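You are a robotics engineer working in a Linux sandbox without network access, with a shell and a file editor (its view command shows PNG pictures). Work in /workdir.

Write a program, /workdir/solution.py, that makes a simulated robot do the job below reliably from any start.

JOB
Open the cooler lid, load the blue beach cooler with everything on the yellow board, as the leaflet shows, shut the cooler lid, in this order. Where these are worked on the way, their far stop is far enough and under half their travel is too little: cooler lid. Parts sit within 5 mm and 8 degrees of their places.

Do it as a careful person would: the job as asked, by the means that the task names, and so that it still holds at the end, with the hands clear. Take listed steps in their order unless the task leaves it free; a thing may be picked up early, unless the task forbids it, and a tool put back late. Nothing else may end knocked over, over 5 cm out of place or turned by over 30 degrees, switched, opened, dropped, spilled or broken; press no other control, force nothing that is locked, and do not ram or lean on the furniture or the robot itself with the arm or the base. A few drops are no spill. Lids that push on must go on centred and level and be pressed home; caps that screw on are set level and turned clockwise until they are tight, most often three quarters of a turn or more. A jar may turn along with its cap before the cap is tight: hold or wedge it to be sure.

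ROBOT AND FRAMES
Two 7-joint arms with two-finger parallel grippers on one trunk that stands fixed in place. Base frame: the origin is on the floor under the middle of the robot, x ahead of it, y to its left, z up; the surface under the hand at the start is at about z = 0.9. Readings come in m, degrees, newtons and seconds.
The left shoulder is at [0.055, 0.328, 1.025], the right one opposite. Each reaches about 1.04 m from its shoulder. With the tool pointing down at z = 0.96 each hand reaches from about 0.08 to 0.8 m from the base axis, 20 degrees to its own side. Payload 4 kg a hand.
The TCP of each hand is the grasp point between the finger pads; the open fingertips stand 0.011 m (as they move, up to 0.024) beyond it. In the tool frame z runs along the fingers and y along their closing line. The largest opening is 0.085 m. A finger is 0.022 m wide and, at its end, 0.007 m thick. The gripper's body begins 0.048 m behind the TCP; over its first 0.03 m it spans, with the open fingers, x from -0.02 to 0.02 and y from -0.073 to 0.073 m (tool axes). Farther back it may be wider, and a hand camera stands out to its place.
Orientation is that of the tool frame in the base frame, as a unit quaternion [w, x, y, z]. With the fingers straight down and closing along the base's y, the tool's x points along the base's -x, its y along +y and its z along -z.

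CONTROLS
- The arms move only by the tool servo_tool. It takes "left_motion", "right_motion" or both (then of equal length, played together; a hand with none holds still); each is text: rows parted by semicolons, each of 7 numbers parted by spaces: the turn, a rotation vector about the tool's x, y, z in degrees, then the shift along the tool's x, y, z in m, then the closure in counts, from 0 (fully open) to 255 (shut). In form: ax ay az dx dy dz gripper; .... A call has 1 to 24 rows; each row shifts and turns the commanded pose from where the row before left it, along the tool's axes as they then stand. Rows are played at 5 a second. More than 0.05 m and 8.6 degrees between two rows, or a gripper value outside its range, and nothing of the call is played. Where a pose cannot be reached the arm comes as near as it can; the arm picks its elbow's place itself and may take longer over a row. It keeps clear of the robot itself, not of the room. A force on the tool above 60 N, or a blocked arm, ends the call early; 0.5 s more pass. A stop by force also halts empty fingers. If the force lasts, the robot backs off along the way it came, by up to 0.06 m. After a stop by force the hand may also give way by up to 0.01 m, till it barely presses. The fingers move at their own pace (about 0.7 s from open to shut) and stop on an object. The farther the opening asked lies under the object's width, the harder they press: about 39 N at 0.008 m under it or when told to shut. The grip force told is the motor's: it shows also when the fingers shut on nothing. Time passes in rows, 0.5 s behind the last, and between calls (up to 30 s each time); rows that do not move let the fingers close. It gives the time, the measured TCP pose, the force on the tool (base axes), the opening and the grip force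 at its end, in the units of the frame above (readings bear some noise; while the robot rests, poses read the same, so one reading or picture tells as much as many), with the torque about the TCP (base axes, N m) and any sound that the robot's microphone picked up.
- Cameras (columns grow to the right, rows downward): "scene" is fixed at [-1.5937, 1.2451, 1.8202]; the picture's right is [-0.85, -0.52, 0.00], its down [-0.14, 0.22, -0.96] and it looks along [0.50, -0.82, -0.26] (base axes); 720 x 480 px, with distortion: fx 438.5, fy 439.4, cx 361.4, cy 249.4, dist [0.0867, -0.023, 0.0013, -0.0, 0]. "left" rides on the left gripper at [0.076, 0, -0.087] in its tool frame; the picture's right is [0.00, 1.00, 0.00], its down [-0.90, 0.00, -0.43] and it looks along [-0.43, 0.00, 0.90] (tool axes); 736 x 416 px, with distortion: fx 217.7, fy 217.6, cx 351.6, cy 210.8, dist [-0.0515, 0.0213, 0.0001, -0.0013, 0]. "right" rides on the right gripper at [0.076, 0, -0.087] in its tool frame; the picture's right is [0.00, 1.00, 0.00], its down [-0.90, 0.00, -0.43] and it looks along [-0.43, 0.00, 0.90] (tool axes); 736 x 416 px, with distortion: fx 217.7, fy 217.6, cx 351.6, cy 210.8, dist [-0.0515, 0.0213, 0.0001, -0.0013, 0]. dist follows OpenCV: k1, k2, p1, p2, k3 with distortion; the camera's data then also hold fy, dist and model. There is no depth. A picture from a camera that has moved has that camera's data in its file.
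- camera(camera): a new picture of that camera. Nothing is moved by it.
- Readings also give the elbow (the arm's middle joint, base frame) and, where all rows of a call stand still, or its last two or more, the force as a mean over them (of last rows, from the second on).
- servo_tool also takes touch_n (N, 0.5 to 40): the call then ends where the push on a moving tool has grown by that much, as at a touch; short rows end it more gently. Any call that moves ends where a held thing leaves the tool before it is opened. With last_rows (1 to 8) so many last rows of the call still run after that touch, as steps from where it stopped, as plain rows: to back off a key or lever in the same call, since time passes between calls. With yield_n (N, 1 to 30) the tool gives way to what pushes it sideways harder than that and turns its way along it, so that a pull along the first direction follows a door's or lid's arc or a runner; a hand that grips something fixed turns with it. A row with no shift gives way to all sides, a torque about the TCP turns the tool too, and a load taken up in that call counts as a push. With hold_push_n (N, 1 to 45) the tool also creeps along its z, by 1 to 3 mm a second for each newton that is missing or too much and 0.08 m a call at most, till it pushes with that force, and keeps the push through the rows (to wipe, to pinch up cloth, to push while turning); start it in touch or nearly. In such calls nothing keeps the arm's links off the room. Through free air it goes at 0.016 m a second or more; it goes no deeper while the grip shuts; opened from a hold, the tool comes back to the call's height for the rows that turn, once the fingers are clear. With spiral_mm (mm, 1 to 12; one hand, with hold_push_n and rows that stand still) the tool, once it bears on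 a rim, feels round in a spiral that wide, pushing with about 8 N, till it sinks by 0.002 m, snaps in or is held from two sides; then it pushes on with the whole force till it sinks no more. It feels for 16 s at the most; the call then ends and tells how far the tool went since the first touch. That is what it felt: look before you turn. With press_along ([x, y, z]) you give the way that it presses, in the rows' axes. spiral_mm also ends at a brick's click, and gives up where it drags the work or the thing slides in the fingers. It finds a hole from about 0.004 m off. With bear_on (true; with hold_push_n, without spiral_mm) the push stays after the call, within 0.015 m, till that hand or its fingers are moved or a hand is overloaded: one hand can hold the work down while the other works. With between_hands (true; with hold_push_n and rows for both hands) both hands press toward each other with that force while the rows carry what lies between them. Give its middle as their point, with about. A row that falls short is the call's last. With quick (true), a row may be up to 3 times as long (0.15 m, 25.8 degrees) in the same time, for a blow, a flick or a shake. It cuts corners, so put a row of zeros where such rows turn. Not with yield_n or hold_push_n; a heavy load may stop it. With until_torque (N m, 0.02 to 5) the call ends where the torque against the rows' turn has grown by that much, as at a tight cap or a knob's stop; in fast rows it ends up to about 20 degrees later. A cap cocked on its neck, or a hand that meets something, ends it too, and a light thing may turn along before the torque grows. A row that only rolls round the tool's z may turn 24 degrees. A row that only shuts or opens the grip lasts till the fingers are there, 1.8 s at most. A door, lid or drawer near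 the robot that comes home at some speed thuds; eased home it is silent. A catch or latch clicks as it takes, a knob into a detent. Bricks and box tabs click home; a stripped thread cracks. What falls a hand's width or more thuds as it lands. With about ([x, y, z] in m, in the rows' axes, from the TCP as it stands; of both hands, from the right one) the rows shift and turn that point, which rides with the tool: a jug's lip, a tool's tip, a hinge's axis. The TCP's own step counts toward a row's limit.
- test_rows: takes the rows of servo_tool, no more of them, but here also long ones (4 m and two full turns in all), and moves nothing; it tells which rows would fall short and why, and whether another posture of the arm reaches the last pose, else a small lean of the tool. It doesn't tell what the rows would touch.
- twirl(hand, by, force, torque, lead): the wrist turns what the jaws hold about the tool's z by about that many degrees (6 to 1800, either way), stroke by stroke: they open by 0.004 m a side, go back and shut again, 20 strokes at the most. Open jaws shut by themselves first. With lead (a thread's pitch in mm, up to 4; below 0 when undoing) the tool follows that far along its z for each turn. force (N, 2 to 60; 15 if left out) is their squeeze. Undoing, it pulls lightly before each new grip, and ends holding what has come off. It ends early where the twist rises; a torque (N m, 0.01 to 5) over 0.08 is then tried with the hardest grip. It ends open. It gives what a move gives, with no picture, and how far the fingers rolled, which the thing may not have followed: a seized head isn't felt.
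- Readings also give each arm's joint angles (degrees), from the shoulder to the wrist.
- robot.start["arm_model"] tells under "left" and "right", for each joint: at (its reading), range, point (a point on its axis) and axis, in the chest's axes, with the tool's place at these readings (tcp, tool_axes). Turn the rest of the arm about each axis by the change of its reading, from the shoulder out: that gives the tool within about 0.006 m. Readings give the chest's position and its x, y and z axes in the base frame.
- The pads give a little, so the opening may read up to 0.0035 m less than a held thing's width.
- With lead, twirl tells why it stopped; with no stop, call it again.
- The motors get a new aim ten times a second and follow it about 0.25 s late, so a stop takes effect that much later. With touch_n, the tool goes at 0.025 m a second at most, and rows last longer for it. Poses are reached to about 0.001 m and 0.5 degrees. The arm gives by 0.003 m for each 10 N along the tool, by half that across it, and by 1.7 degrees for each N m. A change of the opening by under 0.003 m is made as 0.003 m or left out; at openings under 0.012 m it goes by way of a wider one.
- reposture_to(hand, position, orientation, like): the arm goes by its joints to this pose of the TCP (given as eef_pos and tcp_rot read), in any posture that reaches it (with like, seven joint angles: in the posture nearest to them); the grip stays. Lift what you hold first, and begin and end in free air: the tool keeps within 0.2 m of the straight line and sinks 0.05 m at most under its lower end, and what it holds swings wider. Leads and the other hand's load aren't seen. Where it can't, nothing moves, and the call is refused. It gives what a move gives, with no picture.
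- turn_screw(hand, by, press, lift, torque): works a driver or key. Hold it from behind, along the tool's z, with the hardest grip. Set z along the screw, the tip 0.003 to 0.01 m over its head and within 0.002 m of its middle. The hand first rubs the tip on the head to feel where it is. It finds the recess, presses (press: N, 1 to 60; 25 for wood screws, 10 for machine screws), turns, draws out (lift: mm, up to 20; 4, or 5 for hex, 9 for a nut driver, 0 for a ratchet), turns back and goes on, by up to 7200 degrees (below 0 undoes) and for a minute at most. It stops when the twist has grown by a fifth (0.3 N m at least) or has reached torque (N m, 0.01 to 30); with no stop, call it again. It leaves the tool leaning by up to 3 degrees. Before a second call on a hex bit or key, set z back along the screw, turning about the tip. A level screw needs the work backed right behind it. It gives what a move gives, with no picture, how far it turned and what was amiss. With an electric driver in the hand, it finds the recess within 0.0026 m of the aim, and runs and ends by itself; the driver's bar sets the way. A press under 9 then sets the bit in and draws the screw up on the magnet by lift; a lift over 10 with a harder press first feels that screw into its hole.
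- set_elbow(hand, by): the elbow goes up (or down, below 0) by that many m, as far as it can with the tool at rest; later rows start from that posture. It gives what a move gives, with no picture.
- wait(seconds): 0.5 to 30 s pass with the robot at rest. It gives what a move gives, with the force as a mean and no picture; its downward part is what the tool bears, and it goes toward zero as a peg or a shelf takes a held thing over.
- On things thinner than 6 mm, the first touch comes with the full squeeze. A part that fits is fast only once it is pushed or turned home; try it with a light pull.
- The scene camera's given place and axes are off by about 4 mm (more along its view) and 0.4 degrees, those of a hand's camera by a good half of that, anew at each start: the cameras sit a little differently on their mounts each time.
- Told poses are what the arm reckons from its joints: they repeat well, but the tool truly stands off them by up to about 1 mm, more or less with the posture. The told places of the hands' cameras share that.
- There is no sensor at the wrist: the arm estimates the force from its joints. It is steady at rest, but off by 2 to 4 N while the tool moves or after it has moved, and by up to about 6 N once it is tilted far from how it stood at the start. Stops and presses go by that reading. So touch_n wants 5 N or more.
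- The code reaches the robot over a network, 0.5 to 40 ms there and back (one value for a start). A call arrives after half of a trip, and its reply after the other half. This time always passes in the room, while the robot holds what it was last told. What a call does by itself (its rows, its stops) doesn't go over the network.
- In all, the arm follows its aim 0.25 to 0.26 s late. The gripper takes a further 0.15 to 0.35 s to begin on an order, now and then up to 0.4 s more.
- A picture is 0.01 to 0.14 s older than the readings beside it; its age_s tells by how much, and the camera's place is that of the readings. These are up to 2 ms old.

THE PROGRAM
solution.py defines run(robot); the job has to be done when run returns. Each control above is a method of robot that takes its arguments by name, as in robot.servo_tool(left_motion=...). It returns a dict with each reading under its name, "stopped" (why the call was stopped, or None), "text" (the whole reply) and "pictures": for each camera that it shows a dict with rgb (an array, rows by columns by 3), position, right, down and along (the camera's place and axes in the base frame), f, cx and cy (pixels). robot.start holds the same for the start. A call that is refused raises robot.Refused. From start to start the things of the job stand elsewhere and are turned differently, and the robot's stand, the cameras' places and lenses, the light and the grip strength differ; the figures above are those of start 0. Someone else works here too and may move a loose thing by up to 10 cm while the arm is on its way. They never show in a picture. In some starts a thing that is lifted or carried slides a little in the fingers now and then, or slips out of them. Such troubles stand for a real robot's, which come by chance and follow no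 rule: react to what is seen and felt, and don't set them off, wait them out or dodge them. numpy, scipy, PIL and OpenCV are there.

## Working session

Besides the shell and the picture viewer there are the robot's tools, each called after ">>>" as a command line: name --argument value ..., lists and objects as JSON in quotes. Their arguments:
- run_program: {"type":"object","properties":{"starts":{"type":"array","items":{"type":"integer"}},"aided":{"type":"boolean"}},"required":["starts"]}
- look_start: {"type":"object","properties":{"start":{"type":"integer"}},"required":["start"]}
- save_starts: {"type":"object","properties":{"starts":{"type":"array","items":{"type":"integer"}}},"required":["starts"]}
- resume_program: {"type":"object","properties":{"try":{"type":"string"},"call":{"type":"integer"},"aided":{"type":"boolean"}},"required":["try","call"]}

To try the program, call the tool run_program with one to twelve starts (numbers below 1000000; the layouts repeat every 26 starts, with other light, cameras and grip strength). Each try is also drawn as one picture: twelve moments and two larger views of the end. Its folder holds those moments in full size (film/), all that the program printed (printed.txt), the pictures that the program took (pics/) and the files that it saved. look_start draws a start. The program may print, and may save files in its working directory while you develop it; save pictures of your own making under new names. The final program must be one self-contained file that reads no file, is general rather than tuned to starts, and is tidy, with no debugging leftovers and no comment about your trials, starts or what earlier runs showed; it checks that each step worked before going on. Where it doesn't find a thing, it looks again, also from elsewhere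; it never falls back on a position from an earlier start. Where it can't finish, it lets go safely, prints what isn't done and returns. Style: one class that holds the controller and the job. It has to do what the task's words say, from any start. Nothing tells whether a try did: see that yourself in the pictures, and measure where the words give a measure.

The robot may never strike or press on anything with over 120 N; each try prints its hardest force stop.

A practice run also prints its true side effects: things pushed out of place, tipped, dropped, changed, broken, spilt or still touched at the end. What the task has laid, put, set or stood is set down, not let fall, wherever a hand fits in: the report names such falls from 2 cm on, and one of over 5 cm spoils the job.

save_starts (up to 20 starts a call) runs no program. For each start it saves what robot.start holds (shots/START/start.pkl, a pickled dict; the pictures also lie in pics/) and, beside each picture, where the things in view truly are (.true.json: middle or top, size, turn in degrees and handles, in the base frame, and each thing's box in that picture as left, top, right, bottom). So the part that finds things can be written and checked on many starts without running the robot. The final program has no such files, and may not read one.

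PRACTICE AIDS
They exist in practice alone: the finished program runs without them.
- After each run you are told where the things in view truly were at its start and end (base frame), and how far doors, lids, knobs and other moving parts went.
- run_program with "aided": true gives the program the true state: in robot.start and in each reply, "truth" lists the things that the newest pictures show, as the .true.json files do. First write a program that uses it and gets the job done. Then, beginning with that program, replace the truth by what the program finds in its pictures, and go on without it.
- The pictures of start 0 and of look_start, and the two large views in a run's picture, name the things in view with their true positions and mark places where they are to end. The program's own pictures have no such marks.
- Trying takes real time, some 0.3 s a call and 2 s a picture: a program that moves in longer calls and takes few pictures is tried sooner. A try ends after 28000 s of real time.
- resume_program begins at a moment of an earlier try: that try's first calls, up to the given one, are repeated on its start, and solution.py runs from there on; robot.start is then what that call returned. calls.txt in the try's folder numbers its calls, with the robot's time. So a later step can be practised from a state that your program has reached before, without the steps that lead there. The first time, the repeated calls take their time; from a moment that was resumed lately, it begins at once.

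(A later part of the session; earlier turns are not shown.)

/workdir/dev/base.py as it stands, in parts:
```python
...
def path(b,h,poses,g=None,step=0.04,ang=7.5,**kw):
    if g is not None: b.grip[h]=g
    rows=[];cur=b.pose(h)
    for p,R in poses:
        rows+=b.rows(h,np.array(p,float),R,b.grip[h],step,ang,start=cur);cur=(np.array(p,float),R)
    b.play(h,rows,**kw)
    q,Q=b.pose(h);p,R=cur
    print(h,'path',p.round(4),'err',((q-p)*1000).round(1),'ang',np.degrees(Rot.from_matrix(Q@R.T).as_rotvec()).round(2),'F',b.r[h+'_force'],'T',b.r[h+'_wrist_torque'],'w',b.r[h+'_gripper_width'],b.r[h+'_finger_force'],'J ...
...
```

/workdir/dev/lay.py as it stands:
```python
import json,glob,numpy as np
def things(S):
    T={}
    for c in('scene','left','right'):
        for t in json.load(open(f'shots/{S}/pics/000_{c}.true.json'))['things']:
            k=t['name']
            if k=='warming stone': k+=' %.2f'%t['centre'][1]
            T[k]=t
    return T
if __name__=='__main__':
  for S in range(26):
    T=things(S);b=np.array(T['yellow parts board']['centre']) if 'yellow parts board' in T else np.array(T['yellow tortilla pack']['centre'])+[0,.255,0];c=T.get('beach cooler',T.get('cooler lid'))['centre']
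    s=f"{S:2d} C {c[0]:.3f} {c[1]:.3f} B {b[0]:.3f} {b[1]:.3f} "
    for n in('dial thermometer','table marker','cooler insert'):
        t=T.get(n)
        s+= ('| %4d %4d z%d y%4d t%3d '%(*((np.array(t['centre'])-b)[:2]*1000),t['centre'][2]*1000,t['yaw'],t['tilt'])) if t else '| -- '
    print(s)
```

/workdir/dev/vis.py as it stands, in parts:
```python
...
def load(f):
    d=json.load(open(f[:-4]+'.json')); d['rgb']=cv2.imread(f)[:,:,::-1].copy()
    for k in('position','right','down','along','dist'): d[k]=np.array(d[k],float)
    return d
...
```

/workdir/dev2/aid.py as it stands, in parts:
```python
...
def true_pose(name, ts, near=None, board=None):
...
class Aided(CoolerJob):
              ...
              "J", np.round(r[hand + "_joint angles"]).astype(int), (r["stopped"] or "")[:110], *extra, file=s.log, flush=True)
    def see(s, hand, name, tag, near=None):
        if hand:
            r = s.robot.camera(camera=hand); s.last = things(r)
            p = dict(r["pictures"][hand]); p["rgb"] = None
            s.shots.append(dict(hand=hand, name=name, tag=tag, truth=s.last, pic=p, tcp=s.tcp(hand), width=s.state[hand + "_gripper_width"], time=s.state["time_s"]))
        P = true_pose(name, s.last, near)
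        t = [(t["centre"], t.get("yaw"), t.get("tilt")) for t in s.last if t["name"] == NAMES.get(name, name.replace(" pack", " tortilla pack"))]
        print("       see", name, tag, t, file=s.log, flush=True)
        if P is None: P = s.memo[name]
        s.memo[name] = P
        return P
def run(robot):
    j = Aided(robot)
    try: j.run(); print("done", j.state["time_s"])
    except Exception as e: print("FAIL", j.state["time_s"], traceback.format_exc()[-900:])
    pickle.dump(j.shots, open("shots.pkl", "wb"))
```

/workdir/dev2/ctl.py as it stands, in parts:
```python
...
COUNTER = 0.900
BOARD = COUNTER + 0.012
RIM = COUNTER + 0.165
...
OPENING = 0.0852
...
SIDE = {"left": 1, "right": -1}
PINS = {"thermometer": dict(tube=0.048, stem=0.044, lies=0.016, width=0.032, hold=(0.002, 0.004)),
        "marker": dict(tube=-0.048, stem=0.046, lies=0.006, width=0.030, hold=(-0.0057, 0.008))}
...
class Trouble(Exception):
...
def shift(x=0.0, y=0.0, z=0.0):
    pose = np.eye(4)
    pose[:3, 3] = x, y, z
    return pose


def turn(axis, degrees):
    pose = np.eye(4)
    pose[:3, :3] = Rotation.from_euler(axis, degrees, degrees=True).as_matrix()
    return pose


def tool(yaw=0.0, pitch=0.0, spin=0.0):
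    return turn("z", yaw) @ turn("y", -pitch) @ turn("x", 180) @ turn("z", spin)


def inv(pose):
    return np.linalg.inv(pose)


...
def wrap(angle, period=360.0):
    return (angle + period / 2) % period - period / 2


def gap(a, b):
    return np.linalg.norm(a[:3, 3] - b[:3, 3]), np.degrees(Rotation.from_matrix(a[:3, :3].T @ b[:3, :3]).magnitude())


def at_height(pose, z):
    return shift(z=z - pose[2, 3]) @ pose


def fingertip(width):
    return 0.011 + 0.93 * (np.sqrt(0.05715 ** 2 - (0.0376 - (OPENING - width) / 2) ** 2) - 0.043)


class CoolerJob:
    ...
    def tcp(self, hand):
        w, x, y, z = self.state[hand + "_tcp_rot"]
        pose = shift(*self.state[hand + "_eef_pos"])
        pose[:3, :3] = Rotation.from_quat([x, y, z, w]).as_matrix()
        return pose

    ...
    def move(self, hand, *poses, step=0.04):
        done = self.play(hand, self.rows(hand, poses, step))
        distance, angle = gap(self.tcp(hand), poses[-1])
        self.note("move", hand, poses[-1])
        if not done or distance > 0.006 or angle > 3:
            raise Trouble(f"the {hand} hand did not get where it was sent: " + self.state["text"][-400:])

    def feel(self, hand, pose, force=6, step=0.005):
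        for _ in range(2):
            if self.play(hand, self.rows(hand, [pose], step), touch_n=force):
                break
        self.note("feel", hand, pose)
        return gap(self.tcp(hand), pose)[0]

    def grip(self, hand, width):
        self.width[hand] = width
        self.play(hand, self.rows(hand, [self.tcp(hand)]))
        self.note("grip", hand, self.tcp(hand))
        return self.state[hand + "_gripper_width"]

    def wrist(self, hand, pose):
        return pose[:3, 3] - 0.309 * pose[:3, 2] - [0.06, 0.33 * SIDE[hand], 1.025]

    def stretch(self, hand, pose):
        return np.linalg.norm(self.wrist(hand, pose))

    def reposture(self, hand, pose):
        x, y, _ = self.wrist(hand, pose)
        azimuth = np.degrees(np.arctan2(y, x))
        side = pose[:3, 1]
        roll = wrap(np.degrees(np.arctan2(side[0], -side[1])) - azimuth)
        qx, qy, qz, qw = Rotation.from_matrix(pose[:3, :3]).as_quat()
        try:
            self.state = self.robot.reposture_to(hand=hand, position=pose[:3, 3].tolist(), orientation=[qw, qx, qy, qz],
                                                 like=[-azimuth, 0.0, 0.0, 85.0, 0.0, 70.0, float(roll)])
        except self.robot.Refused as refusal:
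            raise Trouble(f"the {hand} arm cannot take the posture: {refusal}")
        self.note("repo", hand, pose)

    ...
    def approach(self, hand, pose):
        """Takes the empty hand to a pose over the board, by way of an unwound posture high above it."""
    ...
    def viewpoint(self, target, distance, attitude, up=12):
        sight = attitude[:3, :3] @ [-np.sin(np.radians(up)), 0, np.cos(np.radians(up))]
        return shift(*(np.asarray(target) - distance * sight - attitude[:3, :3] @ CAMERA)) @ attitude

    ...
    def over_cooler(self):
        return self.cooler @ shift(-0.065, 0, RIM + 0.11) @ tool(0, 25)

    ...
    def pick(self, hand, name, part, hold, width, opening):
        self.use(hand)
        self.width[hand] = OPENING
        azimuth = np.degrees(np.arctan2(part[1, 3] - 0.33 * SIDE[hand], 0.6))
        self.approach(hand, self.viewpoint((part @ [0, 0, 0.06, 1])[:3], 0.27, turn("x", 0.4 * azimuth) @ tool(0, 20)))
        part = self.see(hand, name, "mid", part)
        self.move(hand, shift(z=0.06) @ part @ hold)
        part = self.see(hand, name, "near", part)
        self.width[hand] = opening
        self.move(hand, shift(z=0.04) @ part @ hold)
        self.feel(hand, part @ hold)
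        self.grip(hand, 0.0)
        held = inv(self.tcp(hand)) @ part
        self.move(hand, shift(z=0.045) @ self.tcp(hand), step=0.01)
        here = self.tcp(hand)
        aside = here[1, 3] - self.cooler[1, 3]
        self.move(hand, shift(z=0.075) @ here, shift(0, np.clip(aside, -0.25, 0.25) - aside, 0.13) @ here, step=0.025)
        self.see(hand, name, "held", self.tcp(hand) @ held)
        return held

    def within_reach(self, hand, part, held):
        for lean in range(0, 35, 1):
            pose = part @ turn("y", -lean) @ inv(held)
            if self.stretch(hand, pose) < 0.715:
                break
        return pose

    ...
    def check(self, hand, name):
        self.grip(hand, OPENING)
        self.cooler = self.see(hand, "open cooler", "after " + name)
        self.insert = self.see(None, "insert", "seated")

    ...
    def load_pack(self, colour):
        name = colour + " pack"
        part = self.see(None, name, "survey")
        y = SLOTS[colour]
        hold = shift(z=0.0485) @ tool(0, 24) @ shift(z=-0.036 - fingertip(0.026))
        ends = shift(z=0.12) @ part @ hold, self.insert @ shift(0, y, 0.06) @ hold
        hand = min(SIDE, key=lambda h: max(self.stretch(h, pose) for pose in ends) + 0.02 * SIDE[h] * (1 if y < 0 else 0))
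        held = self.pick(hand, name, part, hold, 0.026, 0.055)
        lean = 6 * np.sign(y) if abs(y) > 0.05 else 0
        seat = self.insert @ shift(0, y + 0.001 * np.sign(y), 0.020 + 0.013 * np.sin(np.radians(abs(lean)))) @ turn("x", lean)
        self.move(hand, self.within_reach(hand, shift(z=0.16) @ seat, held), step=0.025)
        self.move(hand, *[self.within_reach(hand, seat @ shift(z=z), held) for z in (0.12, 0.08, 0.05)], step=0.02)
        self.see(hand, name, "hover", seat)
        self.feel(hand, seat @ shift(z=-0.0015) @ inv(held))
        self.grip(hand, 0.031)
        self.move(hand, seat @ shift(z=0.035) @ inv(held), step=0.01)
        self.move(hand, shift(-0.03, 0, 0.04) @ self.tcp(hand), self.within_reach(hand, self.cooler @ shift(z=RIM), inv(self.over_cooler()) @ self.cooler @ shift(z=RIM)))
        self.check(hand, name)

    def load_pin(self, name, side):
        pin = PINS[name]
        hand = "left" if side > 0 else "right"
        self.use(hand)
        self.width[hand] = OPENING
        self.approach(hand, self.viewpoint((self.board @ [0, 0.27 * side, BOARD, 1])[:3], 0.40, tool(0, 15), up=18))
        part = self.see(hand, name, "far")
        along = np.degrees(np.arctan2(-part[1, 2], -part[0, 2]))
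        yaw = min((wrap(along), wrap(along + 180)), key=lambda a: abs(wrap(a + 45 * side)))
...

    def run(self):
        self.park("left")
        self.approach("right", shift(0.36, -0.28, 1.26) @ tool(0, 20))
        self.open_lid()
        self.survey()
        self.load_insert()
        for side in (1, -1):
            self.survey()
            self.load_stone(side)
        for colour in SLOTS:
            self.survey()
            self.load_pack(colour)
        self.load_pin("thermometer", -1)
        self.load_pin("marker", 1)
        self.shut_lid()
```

View /workdir/v/a.png

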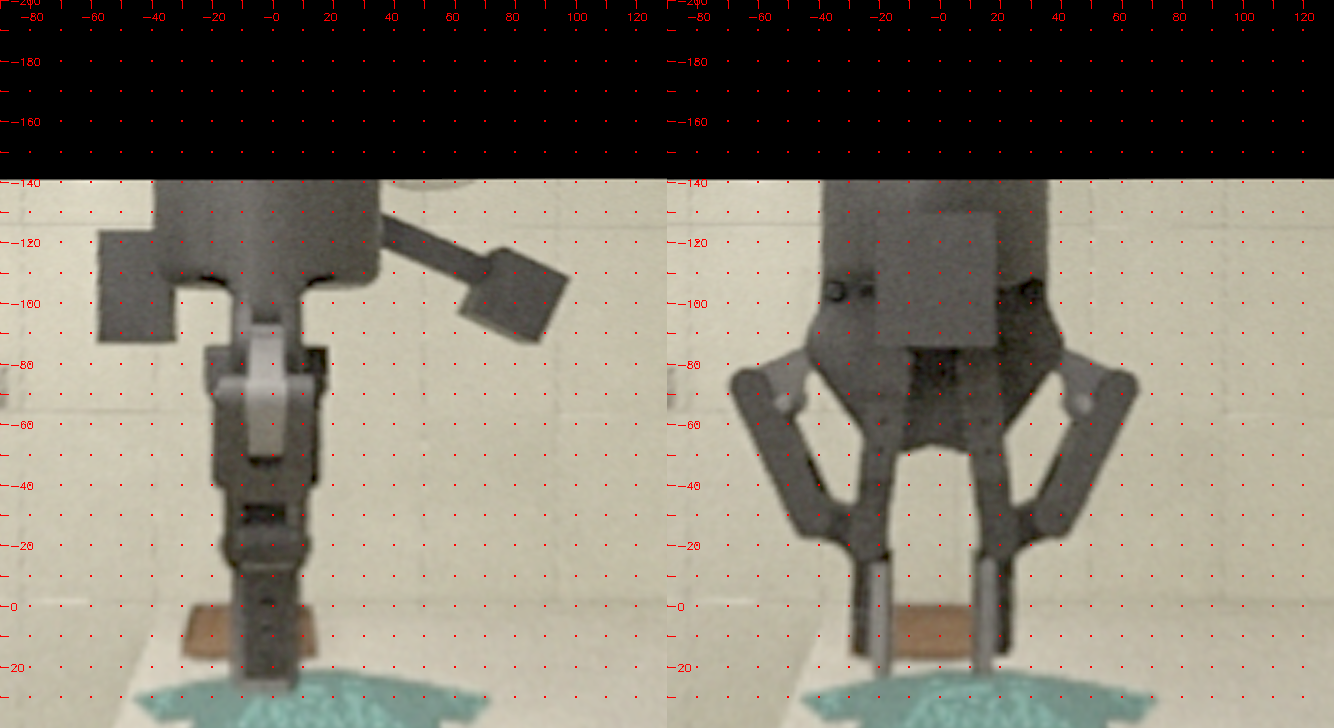

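```bash
cd /workdir; python - <<'E'
s=open('dev2/ctl.py').read()
a=s.index('    def load_pin(');b=s.index('    def run(self)')
new='''    def clearance(self, pose, opening):
        """Least distance of the gripper from the board, its holders, the counter and the leaflet's place."""
        tip, half = fingertip(opening), opening / 2
        outline = [(0.011, half, tip), (0.011, half + 0.007, tip), (0.011, half + 0.013, tip - 0.006),
                   (0.014, half + 0.014, tip - 0.04), (0.014, half + 0.031, tip - 0.047), (0.018, 0.066, -0.075),
                   (0.038, 0.03, -0.105), (0.045, 0.045, -0.25)]
        line = np.concatenate([np.linspace(a, b, 5) for a, b in zip(outline, outline[1:])])
        points = [line * [sx, sy, 1] for sx in (-1, 0, 1) for sy in (-1, 1)]
        points.append([[x, y, z] for x, z in ((0.088, -0.087), (0.1, -0.11), (-0.053, -0.087)) for y in (-0.02, 0.02)])
        x, y, z = place(inv(self.board) @ pose, np.concatenate(points)).T
        floor = np.minimum(z - COUNTER, np.maximum(np.maximum(abs(x) - 0.107, abs(y) - 0.462), z - BOARD))
        holders = np.maximum(abs(x) - 0.05, abs(abs(y) - 0.26) - 0.094)
        sockets = np.hypot(x, abs(y) - 0.41) - 0.009
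        fixtures = np.maximum(np.minimum(holders, sockets), z - BOARD - 0.032)
        leaflet = np.maximum(y + 0.464, 0.87 * (0.55 * (z - BOARD) - 0.12 - x))
        return floor.min(), np.minimum(fixtures, leaflet).min()

    def pin_grasp(self, hand, name, part):
        """The best way to pinch a lying pin from above: its frame, rolled as the jaws will hold it, and the hold."""
        options = []
        for roll in (0, -12, 12, -24, 24) if name == "thermometer" else (0,):
            for pitch in (90, 75, 105, 62, 118):
                for spin in (0, 180):
                    for depth in (0.008, 0.006, 0.004, 0.0025):
                        frame = part @ turn("z", roll)
                        hold = shift(z=-0.02) @ tool(0, pitch, spin) @ shift(z=depth - fingertip(0.006))
                        pose = frame @ hold
                        floor, sides = self.clearance(pose, 0.016)
                        cost = 400 * max(0, 0.0012 - floor) + 100 * max(0, 0.008 - sides) - 30 * depth
                        cost += (abs(roll) + abs(pitch - 90)) / 300 + max(0, abs(self.roll(hand, pose)) - 140) / 40
                        cost += 10 * max(0, 0.36 - self.stretch(hand, pose))
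                        options.append((cost, frame, hold))
        cost, frame, hold = min(options, key=lambda option: option[0])
        self.debug("pin grasp", round(cost, 2), self.clearance(frame @ hold, 0.016), (frame @ hold)[:3, 2].round(2), round(self.roll(hand, frame @ hold)))
        return frame, hold

    def home_in(self, hand, name, part, station, tag="near"):
        """Looks at a part from the station that belongs to it, until it is found where it was last seen."""
        for _ in range(6):
            self.swing(hand, station(part))
            seen = self.see(hand, name, tag, part)
            distance, angle = gap(seen, part)
            if distance < 0.005 and angle < 8:
                return seen
            self.debug("MOVED", name, round(distance, 3), round(angle))
            self.move(hand, shift(z=0.05) @ self.tcp(hand))
            self.state = self.robot.wait(seconds=2.0)
            part = self.see(hand, name, "again", seen)
        raise Trouble(f"the {name} does not stay in one place")

    def swing(self, hand, pose, step=0.04):
        """Moves in a straight line, turning the wrist the way round that its last joint allows."""
        here = self.tcp(hand)
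        twist = self.roll(hand, pose) - self.roll(hand, here)
        rest = Rotation.from_matrix((inv(here @ turn("z", -twist)) @ pose)[:3, :3]).as_rotvec()
        poses = []
        for k in (0.25, 0.5, 0.75, 1.0) if abs(twist) > 90 else ():
            between = here @ turn("z", -twist * k)
            between[:3, :3] = between[:3, :3] @ (turn("z", twist * (k - 1))[:3, :3] @ Rotation.from_rotvec(rest * k).as_matrix() @ turn("z", twist * (1 - k))[:3, :3])
            between[:3, 3] = (1 - k) * here[:3, 3] + k * pose[:3, 3]
            poses.append(between)
        self.move(hand, *poses[:-1], pose, step=step)

    def lay_out(self, name, part):
        """Moves a lying pin to the middle of the board, its stem pointing to the left."""
        pin = PINS[name]
        hand = "left" if part[1, 3] > self.board[1, 3] + 0.15 else "right"
        self.width[hand] = OPENING
        side = SIDE[hand]
        self.approach(hand, self.viewpoint(part[:3, 3], 0.28, turn("x", -20 if side < 0 else 0) @ tool(0, 15)) if 0 else self.viewpoint(part[:3, 3], 0.30, turn("x", -20 if side < 0 else 0) @ tool(0, 15)))
        part = self.see(hand, name, "mid")
        self.width[hand] = 0.016

        def station(lying):
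            frame, hold = self.pin_grasp(hand, name, lying)
            return frame @ hold @ shift(z=-0.085)

        self.swing(hand, station(part) @ shift(z=-0.08))
        part, hold = self.pin_grasp(hand, name, self.home_in(hand, name, part, station))
        self.swing(hand, part @ hold @ shift(z=-0.05))
        self.move(hand, part @ hold @ shift(z=-0.03))
        self.feel(hand, part @ hold)
        self.grip(hand, 0.0)
        held = inv(self.tcp(hand)) @ part
        self.move(hand, self.tcp(hand) @ shift(z=-0.04), step=0.01)
        self.move(hand, self.tcp(hand) @ shift(z=-0.11))
        self.see(hand, name, "held")
        rest = self.board @ shift(0, 0.085, BOARD + pin["lies"] + 0.0005) @ turn("z", -82) @ turn("y", 90)
        down = rest @ inv(held)
        self.swing(hand, shift(z=0.14) @ down)
        self.move(hand, shift(z=0.025) @ down)
        self.feel(hand, down, step=0.003)
        self.grip(hand, 0.03)
        self.move(hand, shift(z=0.04) @ down, step=0.02)
        self.move(hand, shift(z=0.16) @ down)
        return rest

    def load_pin(self, name, side):
        pin = PINS[name]
        hand = "left" if side > 0 else "right"
        self.width[hand] = OPENING
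        self.approach(hand, self.viewpoint((self.board @ [0, 0.27 * side, BOARD, 1])[:3], 0.40, tool(0, 15), up=18))
        part = self.see(hand, name, "far")
        hold = shift(pin["hold"][0], 0, pin["hold"][1]) @ tool(0, 24, 180) @ shift(z=-fingertip(pin["width"]))
        hand = "right"
        for _ in range(4):
            rest = self.lay_out(name, part)
            self.width[hand] = OPENING
            self.approach(hand, self.viewpoint(rest[:3, 3], 0.25, tool(90, 35)))
            part = self.see(hand, name, "laid mid")
            if gap(part, rest)[0] > 0.025 or gap(part, rest)[1] > 12:
                continue
            self.move(hand, shift(z=0.08) @ part @ hold @ shift(z=-0.02))
            self.move(hand, shift(z=0.025) @ part @ hold @ shift(z=-0.02))
            self.see(hand, name, "laid near")
            self.state = self.robot.wait(seconds=1.0)
            seen = self.see(hand, name, "laid near")
            if gap(seen, part)[0] < 0.004:
                break
            self.debug("MOVED laid", name)
            self.move(hand, shift(z=0.08) @ self.tcp(hand), self.viewpoint(rest[:3, 3], 0.28, tool(90, 35)))
            self.state = self.robot.wait(seconds=2.0)
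            part = self.see(hand, name, "again")
        part = seen
        self.width[hand] = pin["width"] + 0.016
        self.move(hand, shift(z=0.02) @ part @ hold)
        self.feel(hand, part @ hold)
        self.see(hand, name, "laid grasp")
        self.grip(hand, 0.0)
        self.see(hand, name, "laid gripped")
        held = inv(self.tcp(hand)) @ part
        held[1, 3] = 0
        self.move(hand, shift(z=0.03) @ self.tcp(hand), step=0.01)
        self.move(hand, shift(z=0.19) @ self.tcp(hand))
        self.see(hand, name, "held2")
        seat = self.insert @ shift(pin["tube"], 0, 0.096)
        hover = seat @ shift(z=pin["stem"] + 0.008) @ inv(held)
        high = seat @ shift(z=0.125) @ inv(held)
        self.move(hand, self.cooler @ shift(-0.17, 0, RIM + 0.10) @ tool(0, 24, 180), high)
        self.see(hand, name, "high", seat)
        self.move(hand, hover, step=0.02)
        part = self.see(hand, name, "hover", seat)
        self.feel(hand, seat @ shift(z=0.013) @ inv(held), step=0.002)
        self.see(hand, name, "in", seat)
        self.grip(hand, pin["width"] + 0.005)
        self.move(hand, shift(z=0.04) @ self.tcp(hand), step=0.01)
        self.move(hand, shift(-0.03, 0, 0.06) @ self.tcp(hand))
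        self.see(hand, name, "left in", seat)
        self.move(hand, self.cooler @ shift(-0.15, 0, RIM + 0.13) @ tool(90, 0), self.over_cooler())
        self.check(hand, name)

'''
new=new.replace('self.viewpoint(part[:3, 3], 0.28, turn("x", -20 if side < 0 else 0) @ tool(0, 15)) if 0 else ','')
s=s[:a]+new+s[b:]
s=s.replace('''def inv(pose):''','''def place(pose, points):
    return np.asarray(points) @ pose[:3, :3].T + pose[:3, 3]


def inv(pose):''')
s=s.replace('''    def reposture(self, hand, pose):
        x, y, _ = self.wrist(hand, pose)
        azimuth = np.degrees(np.arctan2(y, x))
        side = pose[:3, 1]
        roll = wrap(np.degrees(np.arctan2(side[0], -side[1])) - azimuth)
''','''    def azimuth(self, hand, pose):
        x, y, _ = self.wrist(hand, pose)
        return np.degrees(np.arctan2(y, x))

    def roll(self, hand, pose):
        return wrap(np.degrees(np.arctan2(pose[0, 1], -pose[1, 1])) - self.azimuth(hand, pose))

    def reposture(self, hand, pose):
        azimuth, roll = self.azimuth(hand, pose), self.roll(hand, pose)
''')
s=s.replace('''        self.move(hand, shift(z=0.06) @ part @ hold)
        part = self.see(hand, name, "near", part)
''','''        part = self.home_in(hand, name, part, lambda pose: shift(z=0.06) @ pose @ hold)
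''')
s=s.replace('''        self.move(hand, *[self.within_reach(hand, seat @ shift(z=z), held) for z in (0.12, 0.08, 0.05)], step=0.02)''','''        self.move(hand, *[self.within_reach(hand, shift(z=z) @ seat, held) for z in (0.12, 0.08, 0.05)], step=0.02)''')
s=s.replace('''        self.grip(hand, 0.031)''','''        self.grip(hand, 0.030)''')
s=s.replace('turn("x", -20 if side < 0 else 0)','turn("x", -20 if side < 0 else 0)')
open('dev2/ctl.py','w').write(s)
s=open('dev2/aid.py').read()
s=s.replace('''    def see(s,''','''    def debug(s, *a):
        print("   ##", *a, file=s.log, flush=True)
        if "MOVED" in str(a[0]): print(round(s.state["time_s"]), *a)
    def see(s,''')
s=s.replace('traceback.format_exc()[-900:]','repr(e)[:60], [l[:140] for l in str(e).split("\\n") if "reach" in l or "stopped" in l], [f.lineno for f in traceback.extract_tb(e.__traceback__)]')
open('dev2/aid.py','w').write(s)
E
cat dev2/ctl.py dev2/aid.py > solution.py; python - <<'E'
import sys;sys.path[:0]=['dev']
from solution import *
from lay import things as TH
class J(CoolerJob):
    def __init__(s): pass
    def debug(s,*a): print(S,*[np.round(x,4) if not isinstance(x,str) else '' for x in a])
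j=J()
print(turn("x",-20)@tool(0,15)[:,2])
for S in range(26):
    T=TH(S)
    if 'yellow parts board' in T: j.board=true_pose('board',list(T.values()))
    else: j.board=shift(*(np.array(T['yellow tortilla pack']['centre'])+[0,.255,-.965]))
    for n,h in(('thermometer','right'),('marker','left')):
        P=true_pose(n,list(T.values()))
        if P is not None and(n=='thermometer' or S in(0,7,25,8,9,4)): j.pin_grasp(h,n,P)
E
```

```text
[ 0.25881905 -0.33036609 -0.90767337  0.        ]
0  -0.05 [0.0027 0.0162] [-0.33 -0.38 -0.86] -126
0  -0.24 [0.0024 0.0235] [-0.42 -0.07 -0.91] 25
1  -0.2 [0.0051 0.0159] [-0.09 -0.19 -0.98] -8
2  -0.24 [0.008  0.0084] [ 0. -0. -1.] 21
3  -0.24 [0.008  0.0142] [ 0.  0. -1.] 140
4  -0.24 [0.008  0.0156] [ 0.  0. -1.] 114
4  -0.01 [0.002  0.0153] [-0. -0. -1.] -20
5  -0.2 [0.0051 0.0101] [-0.2  -0.05 -0.98] 113
6  -0.2 [0.0051 0.0108] [-0.19  0.08 -0.98] -78
7  0.13 [0.002  0.0089] [-0.23 -0.41 -0.88] 111
7  0.36 [0.0057 0.0149] [-0.09 -0.06 -0.99] 26
8  0.98 [ 0.0026 -0.0027] [ 0.2  -0.35 -0.91] -123
8  -0.12 [0.002  0.0364] [-0. -0. -1.] -72
9  -0.12 [0.002  0.0335] [-0.  0. -1.] 27
10  -0.15 [0.0026 0.0088] [-0.13 -0.3  -0.94] -133
11  -0.19 [0.0055 0.0158] [ 0.01 -0.26 -0.97] 102
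12  -0.24 [0.008  0.0128] [-0.  0. -1.] -86
13  -0.05 [0.002  0.0113] [-0.41 -0.23 -0.88] -21
14  1.44 [ 0.0015 -0.0071] [ 0.  0. -1.] -137
15  0.28 [0.008  0.0028] [ 0. -0. -1.] 45
16  -0.24 [0.008  0.0188] [-0.  0. -1.] -110
17  -0.19 [0.0055 0.0156] [-0.25 -0.07 -0.97] -15
18  -0.13 [0.0026 0.0118] [-0.34 -0.22 -0.91] 124
19  -0.05 [0.002  0.0084] [-0.06 -0.47 -0.88] 36
20  0.06 [0.0051 0.0081] [-0.22 -0.41 -0.88] 23
21  -0.19 [0.0055 0.0131] [-0.16 -0.2  -0.97] 73
22  0.11 [0.0051 0.0074] [-0.44 -0.17 -0.88] -28
23  -0.2 [0.0051 0.0098] [-0.07 -0.2  -0.98] -12
24  -0.2 [0.0051 0.0249] [-0.08 -0.19 -0.98] 129
25  -0.2 [0.0051 0.0133] [ 0.17 -0.12 -0.98] 59
25  0.09 [0.0014 0.0109] [-0.34 -0.42 -0.84] 44
```

```bash
cd /workdir; python - <<'E'
s=open('dev2/ctl.py').read()
a=s.index('        rest = Rotation.from_matrix((inv(here @ turn');b=s.index('    def lay_out')
s=s[:a]+'''        shares = (0.25, 0.5, 0.75) if abs(twist) > 90 else ()
        way = [blend(here @ turn("z", -twist * k), pose @ turn("z", twist * (1 - k)), k) for k in shares]
        self.move(hand, *way, pose, step=step)

'''+s[b:]
s=s.replace('''def at_height(''','''def blend(a, b, share):
    pose = shift(*((1 - share) * a[:3, 3] + share * b[:3, 3]))
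    twist = Rotation.from_matrix(a[:3, :3].T @ b[:3, :3]).as_rotvec()
    pose[:3, :3] = a[:3, :3] @ Rotation.from_rotvec(share * twist).as_matrix()
    return pose


def at_height(''')
open('dev2/ctl.py','w').write(s)
E
cat dev2/ctl.py dev2/aid.py > solution.py; python -c "import solution"
```

```text
(no output)
```

>>> run_program --starts '[3,7,14]' --aided true

```text
start 3: the program ran to its end; ended at 148 s after 84 calls; force stops 0; side effects: cl gauge on the floor; picture: runs/013_start3/film.png
truly, at the start (base frame, m): cooler lid middle [0.703, -0.255, 1.078], turned to -0.0 degrees (shut 0.0, open 108.0); cooler insert middle [0.437, -0.173, 0.973], turned -90.0 degrees; warming stone middle [0.436, 0.007, 0.965], turned -90.0 degrees; warming stone middle [0.439, -0.353, 0.965], turned -90.0 degrees; yellow tortilla pack middle [0.439, -0.428, 0.965], turned -90.0 degrees; blue tortilla pack middle [0.435, 0.162, 0.965], turned -90.0 degrees; red tortilla pack middle [0.44, -0.508, 0.965], turned -90.0 degrees; green tortilla pack middle [0.436, 0.082, 0.965], turned -90.0 degrees; dial thermometer middle [0.345, -0.439, 0.928], turned -152.0 degrees; table marker middle [0.371, 0.205, 0.918], turned -46.0 degrees; cooler handle middle [0.607, -0.255, 1.0], turned to 112.0 degrees (shut 112.0, open 0.0); yellow parts board middle [0.437, -0.173, 0.922], turned -90.0 degrees; dial middle [0.64, 0.29, 0.948], turned to 0.0 degrees (shut 0.0, open 355.0); kitchen timer middle [0.64, 0.29, 0.917], turned -100.0 degrees; beach cooler middle [0.705, -0.255, 0.982], turned -90.0 degrees; middle drawer middle [0.469, -0.368, 0.754], slid to 0.0 (shut 0.0, open 0.38)
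truly, at the end (base frame, m): cooler lid middle [0.856, -0.256, 1.166], turned to 108.0 degrees (shut 0.0, open 108.0); cooler insert middle [0.707, -0.257, 0.979], turned -90.0 degrees; warming stone middle [0.707, -0.147, 0.991], turned -90.0 degrees; warming stone middle [0.707, -0.366, 0.991], turned -90.0 degrees; yellow tortilla pack middle [0.439, -0.428, 0.965], turned -90.0 degrees; blue tortilla pack middle [0.435, 0.162, 0.965], turned -90.0 degrees; red tortilla pack middle [0.44, -0.508, 0.965], turned -90.0 degrees; green tortilla pack middle [0.436, 0.082, 0.965], turned -90.0 degrees; dial thermometer middle [0.136, -0.607, 0.029], turned -20.0 degrees; table marker middle [0.371, 0.205, 0.918], turned -46.0 degrees; beach cooler middle [0.704, -0.257, 0.982], turned -90.0 degrees; cooler handle middle [0.607, -0.257, 1.0], turned to 112.0 degrees (shut 112.0, open 0.0); press lever middle [0.759, -0.509, 0.939], turned to 183.0 degrees (shut 0.0, open 183.0); pot holder middle [1.002, -0.283, 0.905], its own corners [[0.928, -0.178, 0.905], [0.898, -0.351, 0.904], [1.072, -0.384, 0.905], [1.102, -0.21, 0.904]], 100% lying open; tortilla press middle [0.939, -0.574, 0.929], turned 160.0 degrees; yellow parts board middle [0.437, -0.173, 0.922], turned -90.0 degrees
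truly, parts that move: cooler lid turns from 0 (shut) to 108 (open) degrees: -0 at the start, -0 to 108 on the way, 108 at the end; cooler handle turns from 112 (shut) to 0 (open) degrees: 112 at the start, 112 to 112 on the way, 112 at the end; dial turns from 0 (shut) to 355 (open) degrees: 0 at the start, 0 to 0 on the way, 0 at the end; middle drawer slides from 0 (shut) to 380 (open) mm: 0 at the start, 0 to 0 on the way, 0 at the end; press lever turns from 0 (shut) to 183 (open) degrees: 183 at the start, 183 to 183 on the way, 183 at the end; left drawer slides from 0 (shut) to 380 (open) mm: 0 at the start, 0 to 0 on the way, 0 at the end
FAIL 148.0 Trouble("the right hand did not get where it was sent: , 62. ['right hand out of reach, approached as far as the arm can: row 3 (row 3: joint 4, 6 at its end (1 is at the shoulder); short by 0.008 m and '] [522, 467, 290, 112]

start 7: the program ran to its end; ended at 66 s after 31 calls; force stops 0; side effects: cl rack is still touched; picture: runs/013_start7/film.png
truly, at the start (base frame, m): cooler lid middle [0.603, -0.055, 1.078], turned to -0.0 degrees (shut 0.0, open 108.0); cooler insert middle [0.336, -0.012, 0.973], turned -169.0 degrees; warming stone middle [0.332, 0.183, 0.965], turned -90.0 degrees; warming stone middle [0.335, -0.177, 0.965], turned -90.0 degrees; yellow tortilla pack middle [0.335, -0.252, 0.965], turned -90.0 degrees; blue tortilla pack middle [0.331, 0.338, 0.965], turned -90.0 degrees; red tortilla pack middle [0.336, -0.332, 0.965], turned -90.0 degrees; green tortilla pack middle [0.332, 0.258, 0.965], turned -90.0 degrees; dial thermometer middle [0.263, -0.43, 0.928], turned -153.0 degrees; table marker middle [0.234, 0.331, 0.923], turned -58.0 degrees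; dial middle [0.54, 0.49, 0.948], turned to 0.0 degrees (shut 0.0, open 355.0); tortilla middle [0.565, 0.25, 0.906], its own corners [[0.618, 0.205, 0.906], [0.61, 0.303, 0.906], [0.511, 0.295, 0.906], [0.52, 0.196, 0.906]], 100% lying open; white plate middle [0.565, 0.25, 0.91], turned -90.0 degrees; kitchen timer middle [0.54, 0.49, 0.917], turned -100.0 degrees; cooler handle middle [0.507, -0.055, 1.0], turned to 112.0 degrees (shut 112.0, open 0.0); press lever middle [0.659, -0.309, 0.939], turned to 183.0 degrees (shut 0.0, open 183.0)
truly, at the end (base frame, m): cooler lid middle [0.77, -0.054, 1.166], turned to 108.0 degrees (shut 0.0, open 108.0); cooler insert middle [0.334, -0.012, 1.124], turned -169.0 degrees; warming stone middle [0.332, 0.183, 0.965], turned -90.0 degrees; warming stone middle [0.335, -0.177, 0.965], turned -90.0 degrees; yellow tortilla pack middle [0.335, -0.252, 0.965], turned -90.0 degrees; blue tortilla pack middle [0.331, 0.338, 0.965], turned -90.0 degrees; red tortilla pack middle [0.336, -0.332, 0.965], turned -90.0 degrees; green tortilla pack middle [0.332, 0.258, 0.965], turned -90.0 degrees; dial thermometer middle [0.262, -0.431, 0.928], turned -153.0 degrees; table marker middle [0.234, 0.331, 0.923], turned -58.0 degrees; cooler handle middle [0.52, -0.054, 1.0], turned to 112.0 degrees (shut 112.0, open 0.0); yellow parts board middle [0.334, 0.003, 0.922], turned -90.0 degrees; beach cooler middle [0.618, -0.054, 0.982], turned -90.0 degrees; tortilla middle [0.617, -0.019, 0.919], its own corners [[0.557, -0.053, 0.919], [0.651, -0.081, 0.919], [0.678, 0.015, 0.919], [0.583, 0.042, 0.919]], 100% lying open; tortilla middle [0.619, -0.084, 0.92], its own corners [[0.591, -0.148, 0.919], [0.685, -0.113, 0.919],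 [0.655, -0.025, 0.921], [0.551, -0.064, 0.921]], 100% lying open; dial middle [0.54, 0.49, 0.948], turned to 0.0 degrees (shut 0.0, open 355.0)
truly, parts that move: cooler lid turns from 0 (shut) to 108 (open) degrees: -0 at the start, -0 to 108 on the way, 108 at the end; dial turns from 0 (shut) to 355 (open) degrees: 0 at the start, 0 to 0 on the way, 0 at the end; cooler handle turns from 112 (shut) to 0 (open) degrees: 112 at the start, 102 to 112 on the way, 112 at the end; press lever turns from 0 (shut) to 183 (open) degrees: 183 at the start, 183 to 183 on the way, 183 at the end; middle drawer slides from 0 (shut) to 380 (open) mm: 0 at the start, 0 to 0 on the way, 0 at the end
FAIL 66.2 Trouble("the right hand did not get where it was sent: .7, - ['right hand out of reach, approached as far as the arm can: row 5 (row 5: joint 6 at its end (1 is at the shoulder); short by 0.005 m and 0.0'] [522, 464, 262, 247, 112]

start 14: the program ran to its end; ended at 493 s after 320 calls; force stops 0; side effects: cooler lid is still touched; picture: runs/013_start14/film.png
truly, at the start (base frame, m): cooler lid middle [0.603, -0.205, 1.078], turned to -0.0 degrees (shut 0.0, open 108.0); cooler insert middle [0.333, -0.151, 0.973], turned -89.0 degrees; warming stone middle [0.332, 0.029, 0.965], turned -89.0 degrees; warming stone middle [0.335, -0.331, 0.965], turned -89.0 degrees; yellow tortilla pack middle [0.336, -0.406, 0.965], turned -89.0 degrees; blue tortilla pack middle [0.33, 0.184, 0.965], turned -89.0 degrees; red tortilla pack middle [0.337, -0.486, 0.965], turned -89.0 degrees; green tortilla pack middle [0.331, 0.104, 0.965], turned -89.0 degrees; dial thermometer middle [0.243, -0.59, 0.916], turned -101.0 degrees; table marker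 middle [0.417, 0.161, 0.918], turned 7.0 degrees; cooler handle middle [0.507, -0.205, 1.0], turned to 112.0 degrees (shut 112.0, open 0.0); dial middle [0.54, 0.34, 0.948], turned to 0.0 degrees (shut 0.0, open 355.0); kitchen timer middle [0.54, 0.34, 0.917], turned -100.0 degrees; yellow parts board middle [0.333, -0.151, 0.922], turned -89.0 degrees; beach cooler middle [0.605, -0.205, 0.982], turned -90.0 degrees; press lever middle [0.659, -0.459, 0.939], turned to 183.0 degrees (shut 0.0, open 183.0)
truly, at the end (base frame, m): cooler lid middle [0.604, -0.208, 1.087], turned to 4.5 degrees (shut 0.0, open 108.0); table marker middle [0.557, -0.208, 1.009], turned 91.0 degrees; cooler handle middle [0.506, -0.208, 1.0], turned to 112.0 degrees (shut 112.0, open 0.0); beach cooler middle [0.604, -0.208, 0.982], turned -90.0 degrees; yellow parts board middle [0.333, -0.151, 0.922], turned -89.0 degrees; tortilla middle [0.565, 0.1, 0.906], its own corners [[0.618, 0.055, 0.906], [0.61, 0.153, 0.906], [0.511, 0.145, 0.906], [0.52, 0.046, 0.906]], 100% lying open; white plate middle [0.565, 0.1, 0.91], turned -90.0 degrees; middle drawer middle [0.369, -0.318, 0.754], slid to 0.0 (shut 0.0, open 0.38)
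truly, parts that move: cooler lid turns from 0 (shut) to 108 (open) degrees: -0 at the start, -0 to 108 on the way, 4.5 at the end; cooler handle turns from 112 (shut) to 0 (open) degrees: 112 at the start, 112 to 112 on the way, 112 at the end; dial turns from 0 (shut) to 355 (open) degrees: 0 at the start, 0 to 0 on the way, 0 at the end; press lever turns from 0 (shut) to 183 (open) degrees: 183 at the start, 183 to 183 on the way, 183 at the end; middle drawer slides from 0 (shut) to 380 (open) mm: 0 at the start, 0 to 0 on the way, 0 at the end; left drawer slides from 0 (shut) to 380 (open) mm: 0 at the start, 0 to 0 on the way, 0 at the end; right drawer slides from 0 (shut) to 380 (open) mm: 0 at the start, 0 to 0 on the way, 0 at the end; kitchen scale tare button slides from 0 (shut) to 2 (open) mm: -0 at the start, -0 to -0 on the way, -0 at the end
310 MOVED laid thermometer
FAIL 493.4 Trouble("the right hand did not get where it was sent: ce: [ [] [522, 473, 218, 112]
```

```bash
cd /workdir; L(){ cut -c1-${2:-150} runs/$1/log.txt; }; echo == 3; L 013_start3 | tail -4; python - <<'E'
import pickle
for s in pickle.load(open('runs/013_start3/shots.pkl','rb')):
    t=[t for t in s['truth'] if 'thermo' in t['name']]
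    if t: print(round(s['time']),s['name'],s['tag'],t[0]['centre'],t[0]['yaw'],s['tcp'][:3,3].round(2))
E
echo == 7; L 013_start7 | sed -n '8,22p;$p'; echo == 14; L 013_start14 260| tail -6
```

```text
== 3
 143.2 feel r [ 0.699 -0.355  1.073] e [-0.  -0.1 -0.4] F [-2.4, -0.1, -3.7] w 0.032 40.9 J [   6   51  -18   30   43  103 -101] 
 144.9 feel r [ 0.707 -0.355  1.047] e [0.4 0.7 1.6] F [-2.7, 0.1, -0.7] w 0.032 40.4 J [  8  58 -17  20  44 108 -96] 
 146.2 grip r [ 0.707 -0.355  1.047] e [0. 0. 0.] F [-1.4, 0.5, -0.4] w 0.0504 0.1 J [  8  58 -17  20  43 108 -96] 
 148.0 move r [ 0.707 -0.347  1.087] e [-2.4 -2.3 -7.1] F [-1.4, 0.4, -1.8] w 0.0504 0.2 J [ 11  63 -18   2  49 118 -87]  right hand out of reach, app
24 shut cooler far [0.345, -0.439, 0.928] -152.0 [ 0.36 -0.2   1.27]
25 shut cooler mid [0.345, -0.439, 0.928] -152.0 [ 0.5  -0.25  1.16]
26 shut cooler near [0.345, -0.439, 0.928] -152.0 [ 0.54 -0.25  1.12]
41 open cooler mid [0.345, -0.439, 0.928] -152.0 [ 0.64 -0.26  1.17]
44 board survey [0.345, -0.439, 0.928] -152.0 [ 0.38 -0.19  1.22]
46 insert mid [0.345, -0.439, 0.928] -152.0 [ 0.36 -0.19  1.13]
47 insert near [0.345, -0.439, 0.928] -152.0 [ 0.43 -0.17  1.09]
55 insert held [0.136, -0.607, 0.029] -20.0 [ 0.43 -0.17  1.21]
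58 open cooler hover insert [0.136, -0.607, 0.029] -20.0 [ 0.7  -0.26  1.21]
73 open cooler after insert [0.136, -0.607, 0.029] -20.0 [ 0.64 -0.26  1.18]
86 board survey [0.136, -0.607, 0.029] -20.0 [ 0.38 -0.19  1.22]
88 left stone mid [0.136, -0.607, 0.029] -20.0 [ 0.36 -0.03  1.13]
92 left stone near [0.136, -0.607, 0.029] -20.0 [ 0.44 -0.    1.08]
100 left stone held [0.136, -0.607, 0.029] -20.0 [ 0.44 -0.01  1.2 ]
106 left stone hover [0.136, -0.607, 0.029] -20.0 [ 0.7  -0.16  1.1 ]
119 open cooler after left stone [0.136, -0.607, 0.029] -20.0 [ 0.64 -0.26  1.17]
122 board survey [0.136, -0.607, 0.029] -20.0 [ 0.38 -0.19  1.22]
124 right stone mid [0.136, -0.607, 0.029] -20.0 [ 0.36 -0.35  1.13]
127 right stone near [0.136, -0.607, 0.029] -20.0 [ 0.44 -0.34  1.08]
136 right stone held [0.136, -0.607, 0.029] -20.0 [ 0.44 -0.34  1.2 ]
141 right stone hover [0.136, -0.607, 0.029] -20.0 [ 0.7  -0.36  1.1 ]
== 7
  26.2 move r [ 0.397 -0.055  1.164] e [-0.3 -0.  -0.6] F [2.2, -1.2, -0.8] w 0.0851 0.0 J [-37 -28 -72 106   8  44 -46] 
       see shut cooler mid [([0.605, -0.055, 0.982], -90.0, 0)]
  27.1 move r [ 0.442 -0.055  1.114] e [0.2 0.6 0.7] F [2.3, 0.2, 0.6] w 0.0851 0.1 J [-51 -28 -83 111   7  30 -46] 
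       see shut cooler near [([0.605, -0.055, 0.982], -90.0, 0)]
  28.9 move r [ 0.482 -0.055  1.084] e [ 0.5  0.5 -0.7] F [1.4, 0.0, 0.6] w 0.0851 0.0 J [-65 -29 -93 112   5  22 -45] 
  30.2 grip r [ 0.482 -0.055  1.083] e [0. 0. 0.] F [2.9, 0.4, 0.4] w 0.08 20.4 J [-65 -29 -93 112   5  22 -45] 
  38.2 move r [ 0.78  -0.055  1.281] e [-0.2  1.   0.2] F [1.3, 0.7, -2.8] w 0.08 21.2 J [-134  -38 -132   43  -14   52  -17] 
  39.3 grip r [ 0.78  -0.054  1.281] e [0. 0. 0.] F [2.5, -0.1, 0.5] w 0.0851 0.1 J [-134  -38 -132   42  -14   53  -16] 
  41.5 move r [ 0.54  -0.055  1.175] e [-1.   0.5 -0.4] F [1.1, 0.3, -2.0] w 0.0851 0.1 J [-116  -23 -132   66   -8   75  -22] 
       see open cooler mid [([0.608, -0.053, 0.982], -90.0, 0)]
  43.8 move r [ 0.36 -0.28  1.26] e [ 0.5 -0.5  0.8] F [1.4, 1.9, -0.2] w 0.0851 0.0 J [-102   22 -146   85   29   93  -37] 
  50.4 repo r [ 0.36 -0.28  1.26] e [-0.3  0.1  0.1] F [1.4, 2.2, -1.7] w 0.0851 0.1 J [ -5 -13 -13  80   0  92  -7] 
  53.1 move r [0.288 0.017 1.22 ] e [0.9 1.  1.7] F [4.5, -1.0, -1.0] w 0.0851 0.1 J [ 29  15 -60  69  35 100 -81] 
       see board survey [([0.334, 0.003, 0.922], -90.0, 0)]
       see insert survey [([0.336, -0.012, 0.973], -169.0, 0)]
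  66.2 move r [ 0.333 -0.005  1.206] e [ -0.3  -0.1 -23.3] F [0.6, -0.6, -6.4] w 0.0099 34.9 J [-107  -31 -144   47    2  118 -118]  right hand out of
== 14
 478.7 move r [ 0.699 -0.207  1.308] e [0.9 0.3 0.7] F [-0.5, -0.8, 1.1] w 0.0851 0.1 J [  6  14 -16  68  28  47 -29] 
       see open cooler lid [([0.607, -0.207, 0.982], -90.0, 0)]
 481.4 move r [ 0.789 -0.207  1.278] e [-1.6 -1.3  0.2] F [-0.6, -0.7, 1.8] w 0.0851 0.1 J [  6  25 -15  57  28  46 -27] 
 482.3 grip r [ 0.787 -0.208  1.279] e [0. 0. 0.] F [-1.6, -1.0, 1.6] w 0.0801 17.7 J [  6  25 -15  57  29  46 -27] 
 489.9 move r [ 0.488 -0.207  1.118] e [ 2.4 -0.3 -0.6] F [4.0, 4.9, -1.1] w 0.0801 17.4 J [ 15  -9 -16 126  64  27 -83] 
 493.4 move r [ 0.483 -0.207  1.082] e [ 0.1 -1.1  8.1] F [2.6, -1.8, 13.3] w 0.0801 17.5 J [ 15  -7 -17 128  67  26 -87] 
```

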